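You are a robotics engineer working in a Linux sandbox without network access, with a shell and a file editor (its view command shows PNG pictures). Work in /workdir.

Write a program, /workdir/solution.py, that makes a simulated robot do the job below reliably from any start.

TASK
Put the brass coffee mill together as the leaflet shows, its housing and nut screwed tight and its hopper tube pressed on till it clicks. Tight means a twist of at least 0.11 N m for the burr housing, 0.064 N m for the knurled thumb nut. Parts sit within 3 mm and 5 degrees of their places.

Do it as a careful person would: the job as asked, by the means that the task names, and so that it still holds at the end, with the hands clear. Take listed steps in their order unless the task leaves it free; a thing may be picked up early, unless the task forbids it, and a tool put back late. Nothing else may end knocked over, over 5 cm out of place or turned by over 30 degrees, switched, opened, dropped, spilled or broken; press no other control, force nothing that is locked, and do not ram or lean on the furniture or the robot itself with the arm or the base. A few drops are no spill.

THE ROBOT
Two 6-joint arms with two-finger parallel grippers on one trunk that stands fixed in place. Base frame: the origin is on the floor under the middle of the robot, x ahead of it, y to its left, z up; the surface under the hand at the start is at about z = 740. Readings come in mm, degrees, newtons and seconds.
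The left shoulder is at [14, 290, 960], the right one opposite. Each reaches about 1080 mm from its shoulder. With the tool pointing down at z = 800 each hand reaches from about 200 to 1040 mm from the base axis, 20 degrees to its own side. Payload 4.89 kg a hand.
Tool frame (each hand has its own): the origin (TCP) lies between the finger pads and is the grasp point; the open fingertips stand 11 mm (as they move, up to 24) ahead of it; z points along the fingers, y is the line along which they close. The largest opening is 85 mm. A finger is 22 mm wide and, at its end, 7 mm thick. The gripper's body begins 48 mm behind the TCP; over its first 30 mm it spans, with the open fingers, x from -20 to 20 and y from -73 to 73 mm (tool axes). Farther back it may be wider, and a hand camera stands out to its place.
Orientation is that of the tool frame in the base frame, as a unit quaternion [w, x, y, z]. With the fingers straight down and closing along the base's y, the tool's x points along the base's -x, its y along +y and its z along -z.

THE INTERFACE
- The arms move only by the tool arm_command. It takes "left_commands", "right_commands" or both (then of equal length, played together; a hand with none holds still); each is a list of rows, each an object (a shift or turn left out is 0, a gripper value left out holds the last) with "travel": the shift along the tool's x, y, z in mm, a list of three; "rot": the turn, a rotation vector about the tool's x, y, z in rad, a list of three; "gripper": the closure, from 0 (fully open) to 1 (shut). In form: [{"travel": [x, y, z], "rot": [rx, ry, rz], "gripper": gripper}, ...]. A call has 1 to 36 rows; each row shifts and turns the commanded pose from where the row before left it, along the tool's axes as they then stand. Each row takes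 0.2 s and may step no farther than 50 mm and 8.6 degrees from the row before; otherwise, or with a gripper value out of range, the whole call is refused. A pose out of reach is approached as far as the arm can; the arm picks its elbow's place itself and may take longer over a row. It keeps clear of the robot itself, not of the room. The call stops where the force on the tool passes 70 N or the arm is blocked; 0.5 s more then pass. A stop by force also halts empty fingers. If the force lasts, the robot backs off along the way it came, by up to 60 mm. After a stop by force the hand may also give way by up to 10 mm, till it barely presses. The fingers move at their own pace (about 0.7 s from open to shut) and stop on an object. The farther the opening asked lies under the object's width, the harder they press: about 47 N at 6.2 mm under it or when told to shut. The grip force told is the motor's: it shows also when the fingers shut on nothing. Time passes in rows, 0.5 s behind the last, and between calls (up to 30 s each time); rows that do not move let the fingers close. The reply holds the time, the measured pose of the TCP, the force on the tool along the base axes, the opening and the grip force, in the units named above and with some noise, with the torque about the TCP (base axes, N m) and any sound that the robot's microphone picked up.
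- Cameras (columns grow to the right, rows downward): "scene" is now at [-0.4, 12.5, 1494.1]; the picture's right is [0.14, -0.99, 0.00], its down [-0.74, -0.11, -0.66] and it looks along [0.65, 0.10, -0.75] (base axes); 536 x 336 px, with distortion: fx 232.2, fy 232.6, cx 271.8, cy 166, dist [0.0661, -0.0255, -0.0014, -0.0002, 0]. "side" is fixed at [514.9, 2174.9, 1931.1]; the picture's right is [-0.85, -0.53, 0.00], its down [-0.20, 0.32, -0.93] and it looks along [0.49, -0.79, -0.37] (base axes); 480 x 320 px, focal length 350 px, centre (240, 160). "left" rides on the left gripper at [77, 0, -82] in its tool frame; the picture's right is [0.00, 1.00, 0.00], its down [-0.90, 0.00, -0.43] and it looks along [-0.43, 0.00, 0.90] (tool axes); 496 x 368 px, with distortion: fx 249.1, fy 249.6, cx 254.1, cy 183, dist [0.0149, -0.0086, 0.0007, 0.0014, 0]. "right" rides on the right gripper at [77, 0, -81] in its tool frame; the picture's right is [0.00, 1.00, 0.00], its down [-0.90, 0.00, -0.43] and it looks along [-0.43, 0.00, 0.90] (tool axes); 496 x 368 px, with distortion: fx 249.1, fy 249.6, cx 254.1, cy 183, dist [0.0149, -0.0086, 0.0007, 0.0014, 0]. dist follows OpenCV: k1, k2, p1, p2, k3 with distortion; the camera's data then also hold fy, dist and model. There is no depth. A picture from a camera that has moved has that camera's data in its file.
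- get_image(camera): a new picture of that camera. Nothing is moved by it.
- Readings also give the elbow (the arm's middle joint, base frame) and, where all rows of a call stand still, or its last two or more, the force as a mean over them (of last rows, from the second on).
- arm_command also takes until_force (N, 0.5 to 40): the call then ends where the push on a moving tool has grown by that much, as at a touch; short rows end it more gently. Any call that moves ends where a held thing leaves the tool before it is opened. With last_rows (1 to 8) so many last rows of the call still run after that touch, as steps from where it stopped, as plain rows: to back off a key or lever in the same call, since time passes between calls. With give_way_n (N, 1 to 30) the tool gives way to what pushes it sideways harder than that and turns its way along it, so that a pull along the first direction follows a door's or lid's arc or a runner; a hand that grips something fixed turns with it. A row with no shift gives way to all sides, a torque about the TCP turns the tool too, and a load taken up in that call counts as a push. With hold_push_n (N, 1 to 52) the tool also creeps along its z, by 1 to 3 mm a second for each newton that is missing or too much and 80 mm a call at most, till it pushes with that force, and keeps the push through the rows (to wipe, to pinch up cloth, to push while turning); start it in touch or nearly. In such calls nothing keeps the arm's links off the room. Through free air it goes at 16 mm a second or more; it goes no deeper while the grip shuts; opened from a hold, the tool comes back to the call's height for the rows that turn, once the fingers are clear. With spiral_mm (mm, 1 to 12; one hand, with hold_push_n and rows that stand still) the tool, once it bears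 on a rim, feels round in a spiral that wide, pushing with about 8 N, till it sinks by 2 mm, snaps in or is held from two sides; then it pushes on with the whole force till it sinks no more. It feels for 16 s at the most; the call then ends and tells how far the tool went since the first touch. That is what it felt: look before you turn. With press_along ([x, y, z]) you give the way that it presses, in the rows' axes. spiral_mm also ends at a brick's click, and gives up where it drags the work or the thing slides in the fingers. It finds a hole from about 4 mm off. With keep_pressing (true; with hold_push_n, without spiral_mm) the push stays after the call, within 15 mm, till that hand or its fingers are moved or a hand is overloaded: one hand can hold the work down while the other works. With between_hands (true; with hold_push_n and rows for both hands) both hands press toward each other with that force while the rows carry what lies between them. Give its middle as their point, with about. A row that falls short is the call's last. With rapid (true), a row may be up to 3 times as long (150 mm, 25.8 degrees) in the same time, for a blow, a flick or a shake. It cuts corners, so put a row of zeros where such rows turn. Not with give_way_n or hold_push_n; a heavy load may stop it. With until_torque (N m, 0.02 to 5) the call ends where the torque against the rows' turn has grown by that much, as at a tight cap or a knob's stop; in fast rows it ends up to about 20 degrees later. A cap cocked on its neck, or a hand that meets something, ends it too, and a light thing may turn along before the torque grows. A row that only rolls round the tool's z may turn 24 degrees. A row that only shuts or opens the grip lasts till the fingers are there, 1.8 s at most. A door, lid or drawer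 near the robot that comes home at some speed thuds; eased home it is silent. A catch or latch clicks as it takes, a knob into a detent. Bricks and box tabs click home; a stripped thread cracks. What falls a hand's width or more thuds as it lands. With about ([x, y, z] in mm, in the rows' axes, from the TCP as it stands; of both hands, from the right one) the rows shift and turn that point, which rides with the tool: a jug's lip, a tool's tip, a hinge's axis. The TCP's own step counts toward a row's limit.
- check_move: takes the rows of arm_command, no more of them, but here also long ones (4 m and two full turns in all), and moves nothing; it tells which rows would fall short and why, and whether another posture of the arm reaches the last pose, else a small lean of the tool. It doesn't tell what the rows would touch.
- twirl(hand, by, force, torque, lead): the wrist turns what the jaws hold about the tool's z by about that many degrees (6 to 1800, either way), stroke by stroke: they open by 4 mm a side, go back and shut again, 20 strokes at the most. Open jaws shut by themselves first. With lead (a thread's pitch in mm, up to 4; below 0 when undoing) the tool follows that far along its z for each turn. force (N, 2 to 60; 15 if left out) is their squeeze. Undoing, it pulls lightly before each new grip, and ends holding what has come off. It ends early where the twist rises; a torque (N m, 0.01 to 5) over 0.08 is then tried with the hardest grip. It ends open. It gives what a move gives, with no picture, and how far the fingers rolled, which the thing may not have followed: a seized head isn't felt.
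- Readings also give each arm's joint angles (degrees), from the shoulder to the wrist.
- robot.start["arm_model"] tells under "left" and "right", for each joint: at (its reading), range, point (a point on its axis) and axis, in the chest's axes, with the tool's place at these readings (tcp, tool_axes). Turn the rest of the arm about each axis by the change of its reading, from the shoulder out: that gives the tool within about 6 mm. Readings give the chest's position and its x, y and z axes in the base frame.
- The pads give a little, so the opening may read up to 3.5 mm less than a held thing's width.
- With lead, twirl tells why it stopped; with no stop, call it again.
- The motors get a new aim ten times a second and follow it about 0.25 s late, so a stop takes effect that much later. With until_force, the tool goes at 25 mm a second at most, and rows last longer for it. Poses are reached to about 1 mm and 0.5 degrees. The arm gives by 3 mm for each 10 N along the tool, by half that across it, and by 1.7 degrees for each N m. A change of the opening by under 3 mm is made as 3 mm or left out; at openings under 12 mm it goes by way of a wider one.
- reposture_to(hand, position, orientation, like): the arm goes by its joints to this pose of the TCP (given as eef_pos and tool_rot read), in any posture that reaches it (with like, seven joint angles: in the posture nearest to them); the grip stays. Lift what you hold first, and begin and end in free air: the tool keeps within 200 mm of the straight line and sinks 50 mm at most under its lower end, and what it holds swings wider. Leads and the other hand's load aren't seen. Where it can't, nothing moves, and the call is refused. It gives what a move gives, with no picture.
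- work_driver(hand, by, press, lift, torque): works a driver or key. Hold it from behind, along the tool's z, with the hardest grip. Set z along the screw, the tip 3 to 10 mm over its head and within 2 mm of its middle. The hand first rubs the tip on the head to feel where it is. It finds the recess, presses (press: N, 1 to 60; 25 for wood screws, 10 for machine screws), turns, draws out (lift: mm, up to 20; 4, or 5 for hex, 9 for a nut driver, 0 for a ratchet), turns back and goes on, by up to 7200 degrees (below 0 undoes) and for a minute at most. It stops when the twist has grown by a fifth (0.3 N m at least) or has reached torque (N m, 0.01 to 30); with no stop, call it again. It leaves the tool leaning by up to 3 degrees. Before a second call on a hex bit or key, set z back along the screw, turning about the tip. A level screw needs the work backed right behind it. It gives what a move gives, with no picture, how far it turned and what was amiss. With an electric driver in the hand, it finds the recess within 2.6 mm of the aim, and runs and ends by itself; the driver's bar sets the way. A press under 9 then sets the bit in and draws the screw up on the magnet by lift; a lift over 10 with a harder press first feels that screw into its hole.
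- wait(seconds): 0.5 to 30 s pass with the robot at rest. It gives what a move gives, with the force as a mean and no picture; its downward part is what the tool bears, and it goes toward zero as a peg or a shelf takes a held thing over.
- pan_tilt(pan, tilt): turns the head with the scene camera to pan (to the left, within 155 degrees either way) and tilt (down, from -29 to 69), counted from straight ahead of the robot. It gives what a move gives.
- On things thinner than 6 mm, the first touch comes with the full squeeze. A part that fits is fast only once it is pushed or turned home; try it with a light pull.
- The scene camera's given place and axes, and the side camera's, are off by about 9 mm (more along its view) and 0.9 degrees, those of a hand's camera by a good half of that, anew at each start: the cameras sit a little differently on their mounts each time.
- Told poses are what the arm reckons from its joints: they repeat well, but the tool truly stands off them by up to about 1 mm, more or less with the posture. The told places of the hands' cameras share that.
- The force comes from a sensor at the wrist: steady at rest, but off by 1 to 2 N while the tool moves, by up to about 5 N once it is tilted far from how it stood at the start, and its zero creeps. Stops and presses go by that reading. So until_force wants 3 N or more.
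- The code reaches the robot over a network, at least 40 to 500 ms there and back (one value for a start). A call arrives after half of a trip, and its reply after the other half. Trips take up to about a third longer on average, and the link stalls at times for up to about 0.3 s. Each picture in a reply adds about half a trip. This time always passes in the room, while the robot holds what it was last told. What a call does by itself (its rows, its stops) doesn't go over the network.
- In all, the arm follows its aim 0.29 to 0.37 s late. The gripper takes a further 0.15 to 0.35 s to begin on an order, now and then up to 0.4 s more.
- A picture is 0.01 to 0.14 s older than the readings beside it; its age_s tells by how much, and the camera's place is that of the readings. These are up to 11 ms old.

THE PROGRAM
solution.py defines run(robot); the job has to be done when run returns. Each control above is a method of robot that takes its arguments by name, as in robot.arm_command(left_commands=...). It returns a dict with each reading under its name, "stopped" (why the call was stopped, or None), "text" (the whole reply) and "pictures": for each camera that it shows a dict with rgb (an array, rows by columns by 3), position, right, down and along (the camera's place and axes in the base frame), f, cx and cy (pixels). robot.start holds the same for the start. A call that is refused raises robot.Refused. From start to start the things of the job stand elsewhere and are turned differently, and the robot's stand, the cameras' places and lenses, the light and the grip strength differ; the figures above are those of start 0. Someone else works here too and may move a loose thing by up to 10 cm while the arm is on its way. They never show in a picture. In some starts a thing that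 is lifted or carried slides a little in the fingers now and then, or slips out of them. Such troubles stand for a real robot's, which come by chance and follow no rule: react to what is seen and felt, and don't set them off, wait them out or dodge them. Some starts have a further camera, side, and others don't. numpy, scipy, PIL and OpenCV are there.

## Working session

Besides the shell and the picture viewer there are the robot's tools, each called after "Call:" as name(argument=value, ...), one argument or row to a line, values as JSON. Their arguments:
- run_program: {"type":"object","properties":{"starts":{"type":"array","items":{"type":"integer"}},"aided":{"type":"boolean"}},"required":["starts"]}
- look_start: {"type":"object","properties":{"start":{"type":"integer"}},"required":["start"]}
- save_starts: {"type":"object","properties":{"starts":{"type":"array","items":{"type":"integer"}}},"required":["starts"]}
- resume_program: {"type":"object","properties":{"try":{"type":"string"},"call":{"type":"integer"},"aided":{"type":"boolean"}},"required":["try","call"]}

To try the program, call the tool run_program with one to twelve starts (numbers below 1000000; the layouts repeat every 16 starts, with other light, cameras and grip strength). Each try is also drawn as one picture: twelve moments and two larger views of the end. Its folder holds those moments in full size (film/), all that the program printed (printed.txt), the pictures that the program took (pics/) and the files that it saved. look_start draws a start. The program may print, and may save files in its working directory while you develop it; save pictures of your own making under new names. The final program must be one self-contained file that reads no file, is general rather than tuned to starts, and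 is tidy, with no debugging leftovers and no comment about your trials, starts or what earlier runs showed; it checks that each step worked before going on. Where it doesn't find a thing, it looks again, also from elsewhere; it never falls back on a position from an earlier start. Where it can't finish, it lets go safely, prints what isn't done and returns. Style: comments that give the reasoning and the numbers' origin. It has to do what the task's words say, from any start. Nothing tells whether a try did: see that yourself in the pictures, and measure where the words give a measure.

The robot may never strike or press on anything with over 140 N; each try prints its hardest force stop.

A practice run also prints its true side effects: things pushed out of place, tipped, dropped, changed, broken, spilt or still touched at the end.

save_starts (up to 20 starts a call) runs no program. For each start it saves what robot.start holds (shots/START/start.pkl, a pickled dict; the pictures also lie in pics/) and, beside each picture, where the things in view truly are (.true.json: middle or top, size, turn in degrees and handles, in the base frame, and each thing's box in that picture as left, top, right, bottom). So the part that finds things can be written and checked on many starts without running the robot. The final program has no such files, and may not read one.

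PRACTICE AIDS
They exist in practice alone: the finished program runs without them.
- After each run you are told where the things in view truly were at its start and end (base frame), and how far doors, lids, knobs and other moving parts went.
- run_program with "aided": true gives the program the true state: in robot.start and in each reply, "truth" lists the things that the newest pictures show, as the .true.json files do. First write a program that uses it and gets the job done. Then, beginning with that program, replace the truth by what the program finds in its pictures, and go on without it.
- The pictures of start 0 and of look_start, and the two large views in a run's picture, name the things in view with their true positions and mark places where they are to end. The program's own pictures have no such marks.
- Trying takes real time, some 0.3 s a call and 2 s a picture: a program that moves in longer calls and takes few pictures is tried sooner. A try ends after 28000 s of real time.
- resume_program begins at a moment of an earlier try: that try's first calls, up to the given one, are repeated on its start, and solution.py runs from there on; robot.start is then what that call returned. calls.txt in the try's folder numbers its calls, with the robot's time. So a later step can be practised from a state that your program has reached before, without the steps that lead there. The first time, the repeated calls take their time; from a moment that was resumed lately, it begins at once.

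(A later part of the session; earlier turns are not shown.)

```bash
cd /workdir && wc -l src/* && cat src/p1_base.py src/p2_shapes.py
```

```text
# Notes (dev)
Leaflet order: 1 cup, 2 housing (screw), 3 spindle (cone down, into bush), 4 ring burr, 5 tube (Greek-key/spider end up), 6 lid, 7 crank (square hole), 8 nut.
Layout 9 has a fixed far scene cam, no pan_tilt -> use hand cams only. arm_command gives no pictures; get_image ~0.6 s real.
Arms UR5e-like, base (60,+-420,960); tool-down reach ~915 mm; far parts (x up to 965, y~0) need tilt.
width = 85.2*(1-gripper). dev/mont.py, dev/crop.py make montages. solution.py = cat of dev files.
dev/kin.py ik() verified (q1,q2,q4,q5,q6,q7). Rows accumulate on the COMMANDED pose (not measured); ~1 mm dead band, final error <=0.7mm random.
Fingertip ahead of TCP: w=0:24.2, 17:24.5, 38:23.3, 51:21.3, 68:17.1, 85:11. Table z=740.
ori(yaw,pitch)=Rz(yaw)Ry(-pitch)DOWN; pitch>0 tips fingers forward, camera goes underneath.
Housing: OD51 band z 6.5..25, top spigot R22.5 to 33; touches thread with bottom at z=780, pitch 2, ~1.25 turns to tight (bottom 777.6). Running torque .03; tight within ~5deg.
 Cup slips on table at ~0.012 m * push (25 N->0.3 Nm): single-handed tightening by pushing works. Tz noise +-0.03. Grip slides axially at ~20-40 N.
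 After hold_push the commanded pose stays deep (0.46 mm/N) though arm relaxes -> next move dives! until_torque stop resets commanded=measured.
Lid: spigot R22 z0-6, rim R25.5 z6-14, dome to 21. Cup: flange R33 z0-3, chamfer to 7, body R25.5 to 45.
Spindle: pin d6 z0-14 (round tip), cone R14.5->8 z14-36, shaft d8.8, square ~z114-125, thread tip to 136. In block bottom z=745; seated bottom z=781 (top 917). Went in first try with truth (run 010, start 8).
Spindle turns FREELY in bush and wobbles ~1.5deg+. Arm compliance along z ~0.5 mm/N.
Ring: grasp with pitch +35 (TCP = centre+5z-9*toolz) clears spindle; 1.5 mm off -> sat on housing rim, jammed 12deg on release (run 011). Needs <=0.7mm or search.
 (correction: in 011/012 the fingertips were level with ring bottom and so could hit the housing rim; grip ring higher.) Ring seated z 797..821. Spindle can rest leaning 3deg (run 012).
Tube truth yaw = direction of its TOP (key band) end. Replays (resume) are not exactly identical.
Tube: grasp lying with ori(yaw toward bottom end, +30), upright at pitch -60 (camera on top sees spider). Put hub over (leaning) tip, down till bottom ~824, centre, down; resistance from bottom 804; r['heard']=='snap' at ~25 N; seated 803..878 (run 014). Lying tube's truth yaw is unreliable.
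  120 src/p1_base.py
  143 src/p2_shapes.py
  426 src/p3_vision.py
  203 src/p4_arm.py
  330 src/p5_bench.py
  377 src/p6_job.py
 1599 total
"""Assembles the brass coffee mill in the order of its leaflet.

Cup, burr housing (screwed), spindle, ring burr, hopper tube (pressed till it clicks), lid,
crank, thumb nut (screwed).

All seeing is done with the two hand cameras. Colour blobs tell roughly where the parts lie;
the edges of small geometric models, fitted to close pictures, then tell exactly where a part is
on the table, in the fingers or on the mill. Every part is lowered under a force guard, and the
height at which it comes to rest tells whether it went in.

Units are mm, degrees, N and N m. A pose is a 4 x 4 matrix in the base frame. A part's own frame
has its origin in the middle of its underside and z along its axis, up as it sits in the mill.
"""
from collections import namedtuple
from contextlib import suppress
from functools import cached_property
from itertools import cycle, islice, product
from operator import itemgetter

import cv2
import numpy as np
from numpy.linalg import inv, norm
from scipy.spatial.distance import cdist
from scipy.spatial.transform import Rotation

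TABLE = 740.0
X, Y, Z = np.eye(3)
first = itemgetter(0)


class Trouble(Exception):
    """A step did not work out; the message says why."""


class Missing(Trouble):
    """A part is not where it was thought to be, and has to be looked for."""

    def __init__(self, name, how):
        super().__init__(f"the {name} {how}")
        self.name = name


# ---------------------------------------------------------------------------------- geometry

def pose(position=(0, 0, 0), rotation=np.eye(3)):
    matrix = np.eye(4)
    matrix[:3, :3], matrix[:3, 3] = rotation, position
    return matrix


def turn(vector):
    """The rotation matrix of a rotation vector in degrees."""
    return Rotation.from_rotvec(vector, degrees=True).as_matrix()


def turn_of(rotation):
    return Rotation.from_matrix(rotation[:3, :3]).as_rotvec(degrees=True)


def shifted(frame, shift):
    return pose(shift) @ frame


def at_height(frame, height):
    return shifted(frame, (height - frame[2, 3]) * Z)


def turned(frame, vector, centre):
    """The pose turned by a rotation vector (base axes) about a point."""
    return pose(centre, turn(vector)) @ pose(-np.asarray(centre)) @ frame


def placed(frame, points):
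    return np.asarray(points) @ frame[:3, :3].T + frame[:3, 3]


def between(start, goal, share):
    rotation = start[:3, :3] @ turn(share * turn_of(inv(start) @ goal))
    return pose(start[:3, 3] + share * (goal[:3, 3] - start[:3, 3]), rotation)


def unit(vectors):
    return vectors / (norm(vectors, axis=-1, keepdims=True) + 1e-12)


def heading(vector):
    return np.degrees(np.arctan2(vector[1], vector[0]))


def direction(degrees):
    return turn(degrees * Z)[:, 0]


def wrapped(angle, period=360.0):
    return (angle + period / 2) % period - period / 2


def tilt(frame):
    return np.degrees(np.arccos(np.clip(frame[2, 2], -1, 1)))


def leaning(axis):
    """The least rotation that takes the vertical to an axis."""
    return turn(np.degrees(np.arccos(np.clip(unit(axis)[2], -1, 1))) * unit(np.cross(Z, axis)))


def levelled(frame):
    """The frame's rotation with its tilt taken out."""
    return leaning(frame[:3, 2]).T @ frame[:3, :3]


def attitude(yaw, pitch):
    """Tool axes with the fingers closing level: pointing down, then tipped by pitch towards the
    heading yaw. A negative pitch swings the camera up, over the fingertips."""
    return turn(yaw * Z) @ turn(-pitch * Y) @ np.diag([-1.0, 1.0, -1.0])


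def yaw_of(tool):
    return heading(tool[:3, 1]) - 90


# ------------------------------------------------------------------------------------ shapes

EDGE_SPACING = 1.5


def circle(radius, height, count):
    angles = np.linspace(0, 2 * np.pi, count, endpoint=False)
    return np.c_[radius * np.cos(angles), radius * np.sin(angles), np.full(count, height)]


def straight_edge(start, end):
    """Points along a straight edge, its corners left out, each with the edge's direction."""
    count = max(2, int(norm(end - start) / EDGE_SPACING))
    points = start + np.outer((np.arange(count) + 1) / (count + 1), end - start)
    return np.c_[points, np.tile(unit(end - start), (count, 1))]


class Turned:
    """A solid of revolution. Its outline lists (radius, height), up the outside and down the inside."""
    CELL = 0.2

    def __init__(self, outline, offset=0.0):
        self.outline, self.offset = np.array(outline, float), offset * X
        self.sides = list(zip(self.outline, np.roll(self.outline, -1, 0)))
        self.hulls = [np.vstack([circle(*low, 20), circle(*high, 20)]) + self.offset
                      for low, high in self.sides if high[1] > low[1]]
        ways = unit(np.roll(self.outline, -1, 0) - self.outline)
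        sharp = (ways * np.roll(ways, 1, 0)).sum(1) < np.cos(np.radians(25))
        rims = np.vstack([circle(r, z, max(20, int(2 * np.pi * r / EDGE_SPACING)))
                          for r, z in self.outline[sharp] if r > 0])
        self.rims = np.c_[rims + self.offset, unit(np.cross(Z, rims))]
        cells = np.round(self.outline / self.CELL).astype(np.int32)
        self.section = cv2.fillPoly(np.zeros(cells.max(0)[::-1] + 3, np.uint8), [cells], 1)
        self.section = cv2.erode(self.section, np.ones((3, 3), np.uint8)) > 0

    def edges(self, eye):
        """The rims, and the lines along which the flanks turn away from the eye."""
        eye, edges = eye - self.offset, [self.rims]
        for (r0, z0), (r1, z1) in self.sides:
            if z1 - z0 < 2:
                continue
            cosine = (r0 + (eye[2] - z0) * (r1 - r0) / (z1 - z0)) / (norm(eye[:2]) + 1e-9)
            for sign in (-1, 1) if abs(cosine) < 1 else ():
                out = direction(heading(eye) + sign * np.degrees(np.arccos(cosine)))
                edges.append(straight_edge(self.offset + r0 * out + z0 * Z, self.offset + r1 * out + z1 * Z))
        return np.vstack(edges)

    def contains(self, points):
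        column = np.round(norm((points - self.offset)[..., :2], axis=-1) / self.CELL).astype(int)
        row = np.round(points[..., 2] / self.CELL).astype(int)
        rows, columns = self.section.shape
        return (row > 0) & self.section[np.clip(row, 0, rows - 1), np.minimum(column, columns - 1)]


class Wire:
    """Bare straight edges, given as pairs of ends."""
    hulls = ()

    def __init__(self, *pairs):
        self.rims = np.vstack([straight_edge(*np.array(pair, float)) for pair in pairs])

    def edges(self, eye):
        return self.rims

    def contains(self, points):
        return np.zeros(points.shape[:-1], bool)


class Box(Wire):
    def __init__(self, x, y, z):
        corners = np.array([(a, b, c) for a in x for b in y for c in z], float)
        super().__init__(*[(a, b) for i, a in enumerate(corners) for b in corners[:i] if (a != b).sum() == 1])
        self.hulls, self.low, self.high = [corners], corners.min(0), corners.max(0)

    def contains(self, points):
        return ((points > self.low + 0.1) & (points < self.high - 0.1)).all(-1)


def sleeve(inner, outer, low, high):
    return Turned([(inner, low), (outer, low), (outer, high), (inner, high)])


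def fingertip(opening):
    """How far the fingertips stand ahead of the TCP; the linkage draws them back as they open."""
    return np.interp(opening, [0, 17, 38, 51, 68, 85], [24.2, 24.5, 23.3, 21.3, 17.1, 11.0])


def finger_shape(opening):
    """Pads, their backs and the links behind them: what the fingers hide from the camera."""
    tip, side = fingertip(opening), opening / 2
    boxes = [(11, 0, 7, 38, 0), (8, 7, 14, 42, 4), (14, 1, 22, 75, 39), (19, 22, 60, 75, 52)]
    return [Box((-half, half), (sign * (side + inner), sign * (side + outer)), (tip - back, tip - front))
            for half, inner, outer, back, front in boxes for sign in (-1, 1)]


# The edges of the wide open pads that the camera sees against the table (tool frame).
PAD_EDGES = [Wire(*[np.array(pair) * [1, sign, 1] for sign in (-1, 1) for pair in (
    [(10.3, 43, 8.5), (10.3, 48.5, 8.5)], [(-11, 42.6, -25), (-11, 42.6, 4)],
    [(-6, 42.6, 10.8), (6, 42.6, 10.8)], [(11, 49, 0), (11, 49, 6)])])]

# The parts' sizes were measured by triangulation in close pictures.
KNOB_REACH = 68.5
SQUARE_HOLE = [(3.3 * a, 3.3 * b, 14) for a, b in ((1, 1), (-1, 1), (-1, -1), (1, -1), (1, 1))]
SHAPES = {
    "cup": [Turned([(0, 0), (33, 0), (33, 3), (25.4, 6.9), (25.5, 45), (22.6, 45), (22.6, 2), (0, 2)])],
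    "housing": [Turned([(17, 0), (22.3, 0), (22.3, 8), (25.2, 8), (25.5, 25), (22.5, 25), (22.5, 33),
                        (20.4, 33), (20.4, 19), (17, 19)]),
                Turned([(3.3, 3), (6.5, 3), (6.5, 15), (4.3, 15)])],
    "spindle": [Turned([(0, 0), (3, 1), (3, 14), (14.2, 14), (7.5, 36), (4.4, 36), (4.4, 112), (0, 112)]),
                Box((-3.1, 3.1), (-3.1, 3.1), (112, 123)),
                Turned([(0, 123), (2.9, 123), (2.9, 135), (2.1, 136), (0, 136)])],
    "ring": [Turned([(15.5, 0), (20, 0), (19.9, 24), (10.8, 24)])],
    "tube": [sleeve(22.9, 25.5, 0, 75), sleeve(4.8, 9.3, 59.5, 65.5)],
    "lid": [Turned([(19, 0), (22, 0), (22, 6), (25.5, 6), (25.5, 14), (16, 18.5), (4.7, 21), (4.7, 15), (19, 10)])],
    "crank": [Box((-8, 8), (-8, 8), (0, 14)), Wire(*zip(SQUARE_HOLE, SQUARE_HOLE[1:])),
              Box((8, 76), (-6, 6), (0, 3)),
              Turned([(0, 3), (7, 3), (9.5, 12), (9.5, 27), (6, 32), (0, 32)], KNOB_REACH)],
    "nut": [Turned([(4, 0), (9.7, 0), (9.7, 13), (3, 13), (3, 4)])],
    "block": [Box((-35, 35), (-35, 35), (0, 19))],
}
# The height of each part's underside in the finished mill, in the leaflet's order.
SEAT = {"cup": 0, "housing": 36, "spindle": 39, "ring": 55, "tube": 61, "lid": 130, "crank": 151, "nut": 165}
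BODY = ("cup", "housing", "ring", "tube", "lid")
SHAPES.update({"mill up to the " + top: [Turned(solid.outline + [0, SEAT[name]])
                                         for name in BODY[:BODY.index(top) + 1] for solid in SHAPES[name]]
               for top in BODY[1:]})


def cloud(shape):
    """Points some 8 mm apart all over a shape, for judging clearances."""
    hulls = [hull for solid in shape for hull in solid.hulls]
    points = np.vstack([np.linspace(hull, np.roll(hull, by, 0), 12).reshape(-1, 3)
                        for hull in hulls for by in (1, 2, len(hull) // 2)])
    return points[np.unique(points // 8, axis=0, return_index=True)[1]]


CLOUD = {name: cloud(shape) for name, shape in SHAPES.items()}
CORNERS = {name: np.vstack([hull for solid in shape for hull in solid.hulls]) for name, shape in SHAPES.items()}
MIDDLE = {name: (corners.min(0) + corners.max(0)) / 2 for name, corners in CORNERS.items()}
HEIGHT = {name: corners[:, 2].max() for name, corners in CORNERS.items()}
STUFF = {**dict.fromkeys(SHAPES, "brass"), "spindle": "steel", "ring": "steel", "crank": "steel", "block": "wood"}
```

```bash
cd /workdir && cat src/p3_vision.py
```

```text
# ------------------------------------------------------------------------------ edge fitting

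# How far a fit may shift (mm) and turn (degrees) a part that rests on the table.
ON_TABLE = (3, 3, 0.5, 0, 0, 5)
SEEN = 0.3    # the support of a fit is 0.5 to 0.9 on the part itself, and under 0.2 on bare table


def sample(image, pixels):
    """The image's values at an array of (column, row) pairs."""
    flat = pixels.reshape(len(pixels), -1, 2).astype(np.float32)
    values = cv2.remap(image, flat, None, cv2.INTER_LINEAR)
    return values.reshape(pixels.shape[:-1] + image.shape[2:])


class View:
    """A picture of a hand camera, with all that is needed to measure in it."""

    def __init__(self, picture, mount, tool, opening):
        self.rgb = np.asarray(picture["rgb"], np.float32)
        axes = np.array([picture["right"], picture["down"], picture["along"]]).T
        self.told = pose(picture["position"], Rotation.from_matrix(axes).as_matrix())
        self.mount, self.tool = mount, tool
        self.fingers = (finger_shape(opening), tool)
        self.focal = np.array([picture["f"], picture.get("fy", picture["f"])])
        self.centre = np.array([picture["cx"], picture["cy"]])
        self.distortion = np.array(picture.get("dist", np.zeros(5)), float)

    @property
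    def pose(self):
        return self.told @ self.mount

    def project(self, points):
        local = placed(inv(self.pose), points)
        depth = np.maximum(local[..., 2], 1.0)
        # Far outside the picture the distortion formula folds back, hence the clipping.
        x, y = np.clip(local[..., 0] / depth, -1.6, 1.6), np.clip(local[..., 1] / depth, -1.6, 1.6)
        k1, k2, p1, p2, k3 = self.distortion
        r2 = x * x + y * y
        gain = 1 + r2 * (k1 + r2 * (k2 + r2 * k3))
        bent = np.stack([x * gain + 2 * p1 * x * y + p2 * (r2 + 2 * x * x),
                         y * gain + p1 * (r2 + 2 * y * y) + 2 * p2 * x * y], -1)
        return bent * self.focal + self.centre

    def on_level(self, pixel, height):
        """The point at that height which is seen at the pixel."""
        ideal = cv2.undistortPoints(((pixel - self.centre) / self.focal).reshape(1, 1, 2), np.eye(3), self.distortion)
        ray = self.pose[:3, :3] @ np.append(ideal, 1)
        return self.pose[:3, 3] + ray * (height - self.pose[2, 3]) / min(ray[2], -1e-3)

    def shows(self, pixels, margin=2):
        return ((pixels >= margin) & (pixels <= np.array(self.rgb.shape[1::-1]) - 1 - margin)).all(-1)

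    @cached_property
    def colours(self):
        return colour_masks(self)

    @cached_property
    def slopes(self):
        """Products of the colour gradients (xx, xy, yy), in units of the picture's own grain."""
        smooth = cv2.GaussianBlur(self.rgb, (0, 0), 0.7)
        dx, dy = cv2.Scharr(smooth, -1, 1, 0), cv2.Scharr(smooth, -1, 0, 1)
        products = np.dstack([(dx * dx).sum(2), (dx * dy).sum(2), (dy * dy).sum(2)])
        return products / max(np.median(products[..., 0] + products[..., 2]), 48.0 ** 2)

    def slope(self, pixels, normals):
        """How steeply the colour changes across each normal; pixels has a row of places per normal."""
        nx, ny = normals[:, :1], normals[:, 1:]
        xx, xy, yy = np.moveaxis(sample(self.slopes, pixels), -1, 0)
        return np.sqrt(np.maximum(xx * nx * nx + 2 * xy * nx * ny + yy * ny * ny, 0))

    def edge_at(self, pixels, normals):
        """From 0 to 1: how clearly an edge with these normals runs through the pixels."""
        clear = self.slope(pixels, normals) - 1.5 * self.slope(pixels, normals[:, ::-1] * [1, -1])
        return np.maximum(clear, 0) / (np.maximum(clear, 0) + 3)


class Contour:
    """The edges of a shape at a pose, as far as they can be seen in a view."""

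    def __init__(self, view, shape, frame, others=(), bare=False):
        self.view = view
        eye = view.pose[:3, 3]
        self.edges = np.vstack([solid.edges(placed(inv(frame), eye)) for solid in shape])
        # An edge that is seen nearly end on keeps fewer of its points, as it has fewer pixels.
        lengths = norm(np.cross(self.edges[:, 3:], unit(self.edges[:, :3] - placed(inv(frame), eye))), axis=1)
        self.edges = self.edges[np.diff(np.cumsum(lengths) // 1, prepend=0) > 0]
        points = placed(frame, self.edges[:, :3])
        steps = np.r_[0.7, np.arange(1.5, 40, 1.5), np.arange(40, 160, 3.0)]
        sight = points[:, None] + unit(eye - points)[:, None] * steps[:, None]
        seen = view.shows(view.project(points), 5)
        for solids, where in [] if bare else [(shape, frame), view.fingers, *others]:
            for solid in solids:
                seen[seen] = ~solid.contains(placed(inv(where), sight[seen])).any(1)
        self.edges = self.edges[seen & (seen.sum() >= 8)]    # fewer points than that tell nothing
        self.put(frame)

    def __len__(self):
        return len(self.edges)

    def put(self, frame):
        """Sets pixels and normals, and pull: pixels along the normal per mm of each base axis."""
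        self.points = placed(frame, self.edges[:, :3])
        self.pixels = self.view.project(self.points)
        per_mm = np.stack([self.view.project(self.points + axis) - self.pixels for axis in (X, Y, Z)], -1)
        along = np.einsum("nij,nj->ni", per_mm, self.edges[:, 3:] @ frame[:3, :3].T)
        self.normals = unit(along[:, ::-1] * [1, -1])
        self.pull = np.einsum("ni,nij->nj", self.normals, per_mm)
        self.per_mm = per_mm

    def support(self, shifts=np.zeros((1, 3))):
        """For each shift of the shape, the share of its edges that the picture bears out."""
        if not len(self):
            return np.zeros(len(shifts))
        pixels = self.pixels[:, None] + np.einsum("nij,sj->nsi", self.per_mm, shifts)
        return self.view.edge_at(pixels, self.normals).mean(0)

    def gaps(self, reach):
        """Pixels along each normal to the picture's nearest strong edge, and a weight for each."""
        steps = np.arange(-reach - 1, reach + 1.1, 0.5)
        places = self.pixels[:, None] + self.normals[:, None] * steps[:, None]
        slope = self.view.slope(places, self.normals)
        before, peak, after = slope[:, :-4], slope[:, 2:-2], slope[:, 4:]
        merit = peak * np.exp(-(steps[2:-2] / reach) ** 2) * ((peak >= slope[:, 1:-3]) & (peak >= slope[:, 3:-1]))
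        best = np.arange(len(places)), merit.argmax(1)
        bend = np.maximum(2 * peak[best] - before[best] - after[best], 1e-3)
        gaps = steps[2:-2][best[1]] + np.clip((after[best] - before[best]) / (2 * bend), -0.5, 0.5)
        clear = self.view.edge_at(places[:, 2:-2][best][:, None], self.normals)[:, 0]
        return gaps, clear ** 2 * (merit[best] > 0) / (1 + (3 * gaps / reach) ** 2) ** 2

    def closeness(self):
        """Like support, but sharp enough to tell poses apart that differ by a pixel."""
        return self.gaps(3)[1].mean() if len(self) else 0

    def motion(self, centre):
        """Pixels along the normals per mm of shift and per degree of turn about a centre."""
        return np.c_[self.pull, np.radians(np.cross(self.points - centre, self.pull))]


def stepped(frame, step):
    return shifted(turned(frame, step[3:], frame[:3, 3]), step[:3])


def refine(contours, frame, play, reaches=(3, 3, 2, 2, 1.5, 1.5)):
    """Moves a pose till its contours lie on the pictures' edges. The rows of play are the shifts
    and turns (mm, degrees) by which the pose may well be wrong; it is held in all other ways."""
    play = np.atleast_2d(np.diag(play) if np.ndim(play) == 1 else play)
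    contours = list(filter(len, contours))
    used = np.zeros(len(play))
    for reach in reaches:
        normal, right = np.eye(len(play)), -used
        for contour in contours:
            contour.put(frame)
            gaps, weights = contour.gaps(reach)
            motion = contour.motion(frame[:3, 3]) @ play.T
            normal = normal + motion.T @ (motion * weights[:, None])
            right = right + motion.T @ (gaps * weights)
        step = np.linalg.solve(normal, right)
        used += step
        frame = stepped(frame, step @ play)
    for contour in contours:
        contour.put(frame)
    return frame


def grid(one, other, reach, step):
    """Shifts along two axes, out to a reach."""
    span = np.arange(-round(reach / step), round(reach / step) + 1) * step
    pairs = np.array([(a, b) for a in span for b in span if np.hypot(a, b) <= reach + 1e-6])
    return pairs @ [one, other]


def fit(view, shape, guess, reach, play, others=(), axes=(X, Y)):
    """The pose within reach of a guess that the picture bears out best, and its contour."""
    pixel = norm(guess[:3, 3] - view.pose[:3, 3]) / view.focal[0]
    shifts = grid(*axes, reach, max(pixel, reach / 20))
    guess = shifted(guess, shifts[Contour(view, shape, guess, others).support(shifts).argmax()])
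    contour = Contour(view, shape, guess, others)
    return refine([contour], guess, play), contour


def locate(view, shape, guesses, *arguments, **options):
    """The best fit from any of several guesses, and its support."""
    fits = [fit(view, shape, guess, *arguments, **options) for guess in guesses]
    frame, contour = max(fits, key=lambda pair: pair[1].closeness())
    return frame, contour.support()[0]


def calibrate(views, parts):
    """Corrects the mounting of the camera that took these views, with open jaws. The fingertips
    fix where it sits; parts (name: pose) that it saw from several places fix where it points."""
    mount = views[0].mount
    bodies = [(None, [Contour(view, PAD_EDGES, view.tool, bare=True) for view in views])]
    for name, frame in parts.items():
        bodies.append((frame, [Contour(view, SHAPES[name], frame) for view in views]))
    play = np.r_[[5.0] * 3, [0.5 if parts else 0.05] * 3, np.tile([10, 10, 0.5, 0, 0, 5], len(parts))]
    used = np.zeros(len(play))
    for reach in (3, 3, 3, 2, 2, 2, 1.5, 1.5):
        normal, right = np.eye(len(play)), -used
        for index, (frame, contours) in enumerate(bodies):
            for contour in filter(len, contours):
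                contour.put(frame if index else contour.view.tool)
                gaps, weights = contour.gaps(reach)
                camera = contour.view.pose
                motion = np.zeros((len(gaps), len(play)))
                if index:
                    motion[:, 6 * index:6 * index + 6] = contour.motion(frame[:3, 3])
                else:
                    weights /= len(views)    # the fingers show the same thing in every view
                motion[:, :6] = -contour.motion(camera[:3, 3]) @ np.kron(np.eye(2), camera[:3, :3])
                motion *= play
                normal = normal + motion.T @ (motion * weights[:, None])
                right = right + motion.T @ (gaps * weights)
        step = np.linalg.solve(normal, right)
        used += step
        steps = (step * play).reshape(-1, 6)
        mount[:] = mount @ pose(steps[0, :3], turn(steps[0, 3:]))
        bodies[1:] = [(stepped(frame, step), contours) for (frame, contours), step in zip(bodies[1:], steps[1:])]


def calibrate_roughly(views):
    """A first correction of the mounting, which may be off by 20 mm, from the fingertips alone."""
    mount, shifts, trials = views[0].mount, grid(X, Y, 13, 0.6), []
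    for depth in np.arange(-27, 27.1, 1.5):
        mount[:] = pose(depth * Z)
        support = sum(Contour(view, PAD_EDGES, view.tool, bare=True).support(shifts @ view.pose[:3, :3].T)
                      for view in views)
        trials.append((support.max(), depth * Z - shifts[support.argmax()]))
    mount[:] = pose(max(trials, key=first)[1])
    calibrate(views, {})


# ------------------------------------------------------------------- finding parts by colour

def colour_masks(view):
    """Where the picture shows table, brass, wood, steel and dark things. Hues are taken relative
    to the table's, the greenest large surface, so the light and the camera's cast drop out."""
    smooth = cv2.GaussianBlur(view.rgb, (0, 0), 0.9) + 8
    light = smooth[..., 1]
    red, yellow = np.log(smooth[..., 0] / light), np.log(light / smooth[..., 2])
    lit = light > 0.5 * np.percentile(light, 70)
    table = lit & (red <= np.percentile(red[lit], 15))
    for _ in range(3):
        red, yellow = red - np.median(red[table]), yellow - np.median(yellow[table])
        table = lit & (abs(red) < 0.07) & (abs(yellow) < 0.12)
    near = cv2.GaussianBlur(np.dstack([light * table, table]), (0, 0), 20)
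    shade = light * (near[..., 1] + 1e-4) / (near[..., 0] + 1e-4 * np.median(light[table]))
    brass = ((yellow > 0.35) & (yellow > 0.9 * red)) | ((shade > 1.25) & (yellow > 0.06))
    wood = (red > 0.36) & ~brass
    steel = (yellow < -0.09) & (red - yellow > 0.2) & (shade > 0.4) & ~wood
    return {"table": table, "brass": brass, "wood": wood, "steel": steel, "dark": (shade < 0.55) & ~brass}


def silhouette(view, shape, frame, window=np.s_[0:, 0:]):
    """Where a shape covers the picture, or a window of it."""
    mask = np.zeros(view.rgb[window].shape[:2], np.uint8)
    for hull in (hull for solid in shape for hull in solid.hulls):
        pixels = view.project(placed(frame, hull)) - [window[1].start, window[0].start]
        cv2.fillConvexPoly(mask, cv2.convexHull(np.round(8 * pixels).astype(np.int32)), 1, shift=3)
    return mask > 0


def knob_tint(view, frame):
    """How much redder a crank is where its wooden knob belongs than at its hub."""
    ends = np.array([circle(5, 7, 12), circle(5, 18, 12) + KNOB_REACH * X])
    red, _, blue = sample(view.rgb, view.project(placed(frame, ends))).mean(1).T + 4
    return red[1] / blue[1] - red[0] / blue[0]


class Blob:
    """A patch of foreign colour, with its holes filled."""

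    def __init__(self, view, border):
        self.view = view
        left, top, width, height = cv2.boundingRect(border)
        margin = max(width, height)
        self.corner = np.maximum([left - margin, top - margin], 0)
        self.window = np.s_[self.corner[1]:top + height + margin, self.corner[0]:left + width + margin]
        mask = cv2.fillPoly(np.zeros(view.rgb[self.window].shape[:2], np.uint8), [border - self.corner], 1)
        around = cv2.dilate(mask, np.ones((13, 13), np.uint8)) > cv2.dilate(mask, np.ones((7, 7), np.uint8))
        self.mask = mask > 0
        self.middle = np.argwhere(self.mask).mean(0)[::-1] + self.corner
        self.share = {stuff: found[self.window][self.mask].mean() for stuff, found in view.colours.items()}
        self.stuff = max(("brass", "wood", "steel"), key=self.share.get)
        self.on_table = view.colours["table"][self.window][around].mean() > 0.35

    def outline(self, name, frame):
        return silhouette(self.view, SHAPES[name], frame, self.window)

    def match(self, name, rotation):
        """How well the part, resting on the table like that, covers the blob (0 to 1), and where."""
        frame = resting(name, rotation, (0, 0))
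        middle = placed(frame, MIDDLE[name])
        target = self.view.on_level(self.middle, middle[2])
        frame = shifted(frame, target - middle)
        drawn = np.argwhere(self.outline(name, frame))
        if len(drawn):
            frame = shifted(frame, target - self.view.on_level(drawn.mean(0)[::-1] + self.corner, middle[2]))
        drawn = self.outline(name, frame)
        cover = (drawn & self.mask).sum() / (drawn | self.mask).sum()
        # Lid and housing have nearly one outline, but the housing shows steel and table inside.
        if name in ("lid", "housing") and (self.share["brass"] > 0.88) != (name == "lid"):
            cover -= 0.25
        if name == "crank" and knob_tint(self.view, frame) < 0:
            cover -= 0.25
        return cover, frame


def blobs_in(view):
    """The blobs on the table that neither the picture's border nor a finger cuts off."""
    masks = view.colours
    fingers = silhouette(view, *view.fingers)
    for mask in (masks["brass"] | masks["wood"], masks["steel"] | masks["dark"] | masks["wood"]):
        mask = cv2.morphologyEx(mask.astype(np.uint8), cv2.MORPH_CLOSE, np.ones((3, 3), np.uint8))
        mask = cv2.morphologyEx(mask, cv2.MORPH_OPEN, cv2.getStructuringElement(cv2.MORPH_ELLIPSE, (5, 5)))
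        for border in cv2.findContours(mask, cv2.RETR_EXTERNAL, cv2.CHAIN_APPROX_SIMPLE)[0]:
            columns, rows = border[:, 0].T
            if 40 < cv2.contourArea(border) < 20000 and view.shows(border).all() and not fingers[rows, columns].any():
                blob = Blob(view, border)
                if blob.on_table:
                    yield blob


def resting(name, rotation, place):
    """The pose of a part that lies on the table, turned like that, with its middle over a place."""
    middle = rotation @ MIDDLE[name]
    return pose([place[0] - middle[0], place[1] - middle[1], TABLE - (CORNERS[name] @ rotation[2]).min()], rotation)


def resting_turns(name, fallen):
    """The ways a part may lie: as it was laid out, or in any way if it has fallen."""
    yaws = [turn(yaw * Z) for yaw in range(0, 360, 15)]
    if name == "block":
        return yaws[:6]
    if name == "crank":
        return [yaw @ turn(roll * X) for roll in ((0, -90, 90) if fallen else (0,)) for yaw in yaws]
    side = turn({"cup": 100, "spindle": 95}.get(name, 90) * Y)    # a wide foot tips the axis down
    lying = [yaw @ side for yaw in yaws]
    if name == "spindle":
        return lying
    if fallen and name in SEAT:
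        return [np.eye(3), turn(180 * X)] + lying
    return lying + [np.eye(3)] if name == "tube" else [np.eye(3)]


def variants(name, frame, fallen):
    """Poses that a blob's outline can hardly tell apart: a little turned, or end for end."""
    middle = placed(frame, MIDDLE[name])
    lying = abs(tilt(frame) - 90) < 45
    yaws = [-5, 0, 5] if lying or name in ("crank", "block") else [0]
    turns = [turn(yaw * Z) for yaw in yaws]
    if fallen and name in ("housing", "ring", "tube", "lid", "nut"):
        turns += [turn(180 * (Z if lying else X)) @ rotation for rotation in turns]
    return [resting(name, rotation @ frame[:3, :3], middle) for rotation in turns]


def engraving(view, frame):
    """How much more of the engraved band shows on a tube's upper half, where it belongs, than on
    its lower half (-1 to 1)."""
    facing = heading(placed(inv(frame), view.pose[:3, 3]))
    flank = np.array([25.5 * direction(facing + angle) for angle in range(-45, 46, 3)])
    roughness = []
    for start in (43, 16):    # the band spans 45 to 57 mm of the tube's 75
        points = flank[:, None] + np.outer(np.arange(start, start + 16.1, 1), Z)
        light = np.log(sample(view.rgb, view.project(placed(frame, points))).sum(2) + 20)
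        roughness.append(abs(2 * light[:, 2:-2] - light[:, 4:] - light[:, :-4]).mean())
    return (roughness[0] - roughness[1]) / (sum(roughness) + 1e-6)


def judge(views, name, guesses, known):
    """The best of some guessed poses, and its support in the three nearest views that show it."""
    shape, others = SHAPES[name], [(SHAPES[other], frame) for other, frame in known.items()]
    clear = [view for view in views if view.shows(view.project(placed(guesses[0], CORNERS[name]))).all()
             and not (silhouette(view, shape, guesses[0]) & silhouette(view, *view.fingers)).any()]
    clear.sort(key=lambda view: norm(view.pose[:3, 3] - guesses[0][:3, 3]))
    if not clear:
        return guesses[0], -np.inf
    fits = max(([fit(view, shape, guess, 6, ON_TABLE, others) for view in clear[:3]] for guess in guesses),
               key=lambda fits: sum(contour.closeness() for _, contour in fits))
    frame = fits[0][0]
    if name == "tube" and sum(engraving(contour.view, where) for where, contour in fits) < -0.3:
        frame = turned(frame, 180 * frame[:3, 0], placed(frame, MIDDLE[name]))
    return frame, np.mean([contour.support() for _, contour in fits])


def detect(views, names, known, fallen=False):
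    """Rough poses of the named parts on the table, away from the known ones (name: pose).
    Each blob suggests poses, and the edges judge them."""
    blobs = [blob for view in views for blob in blobs_in(view)
             if all((blob.outline(*part) & blob.mask).sum() < 0.5 * blob.mask.sum() for part in known.items())]
    claims = []
    for name in names:
        matches = [max((blob.match(name, rotation) for rotation in resting_turns(name, fallen)), key=first)
                   for blob in blobs if blob.stuff == STUFF[name]]
        places = []
        for cover, frame in sorted(matches, key=first, reverse=True):
            place = placed(frame, MIDDLE[name])
            if cover > 0.45 and all(norm(place - other) > 15 for other in places):
                places.append(place)
                frame, support = judge(views, name, variants(name, frame, fallen), known)
                claims.append((cover + support, name, frame))
    found = {}
    for merit, name, frame in sorted(claims, key=first, reverse=True):
        gaps = [norm(placed(frame, MIDDLE[name]) - placed(where, MIDDLE[other])) for other, where in found.items()]
        if merit > 0.9 and name not in found and min(gaps, default=np.inf) > 30:
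            found[name] = frame
            if name == "block":    # the upright spindle makes no blob of its own
                frame, support = judge(views, "spindle", [shifted(frame, 5 * Z)], {**known, **found})
                if support > SEEN:
                    found["spindle"] = frame
    return found


def map_table(views):
    """Points along the top of whatever may stand behind the visible table (the leaflet there is
    265 mm high), and places on it that are at least 60 mm from its border."""
    cells = np.stack(np.meshgrid(np.arange(300, 1300, 10.0), np.arange(-900, 901, 10.0), TABLE, indexing="ij"), -1)[:, :, 0]
    votes = 0
    for view in views:
        vote = (view.colours["table"] - 0.4) * ~silhouette(view, *view.fingers)
        votes += sample(cv2.blur(vote, (9, 9)), view.project(cells))
    free = cv2.morphologyEx((votes > 0).astype(np.uint8), cv2.MORPH_OPEN, np.ones((3, 3), np.uint8))
    free = cv2.morphologyEx(free, cv2.MORPH_CLOSE, np.ones((11, 11), np.uint8))    # over the parts themselves
    border = cv2.dilate(free, np.ones((3, 3), np.uint8)) > free
    behind = np.cumsum(free, 0) > 15
    return cells[border & behind] + 265 * Z, cells[cv2.distanceTransform(free, cv2.DIST_L2, 5) > 6]
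```

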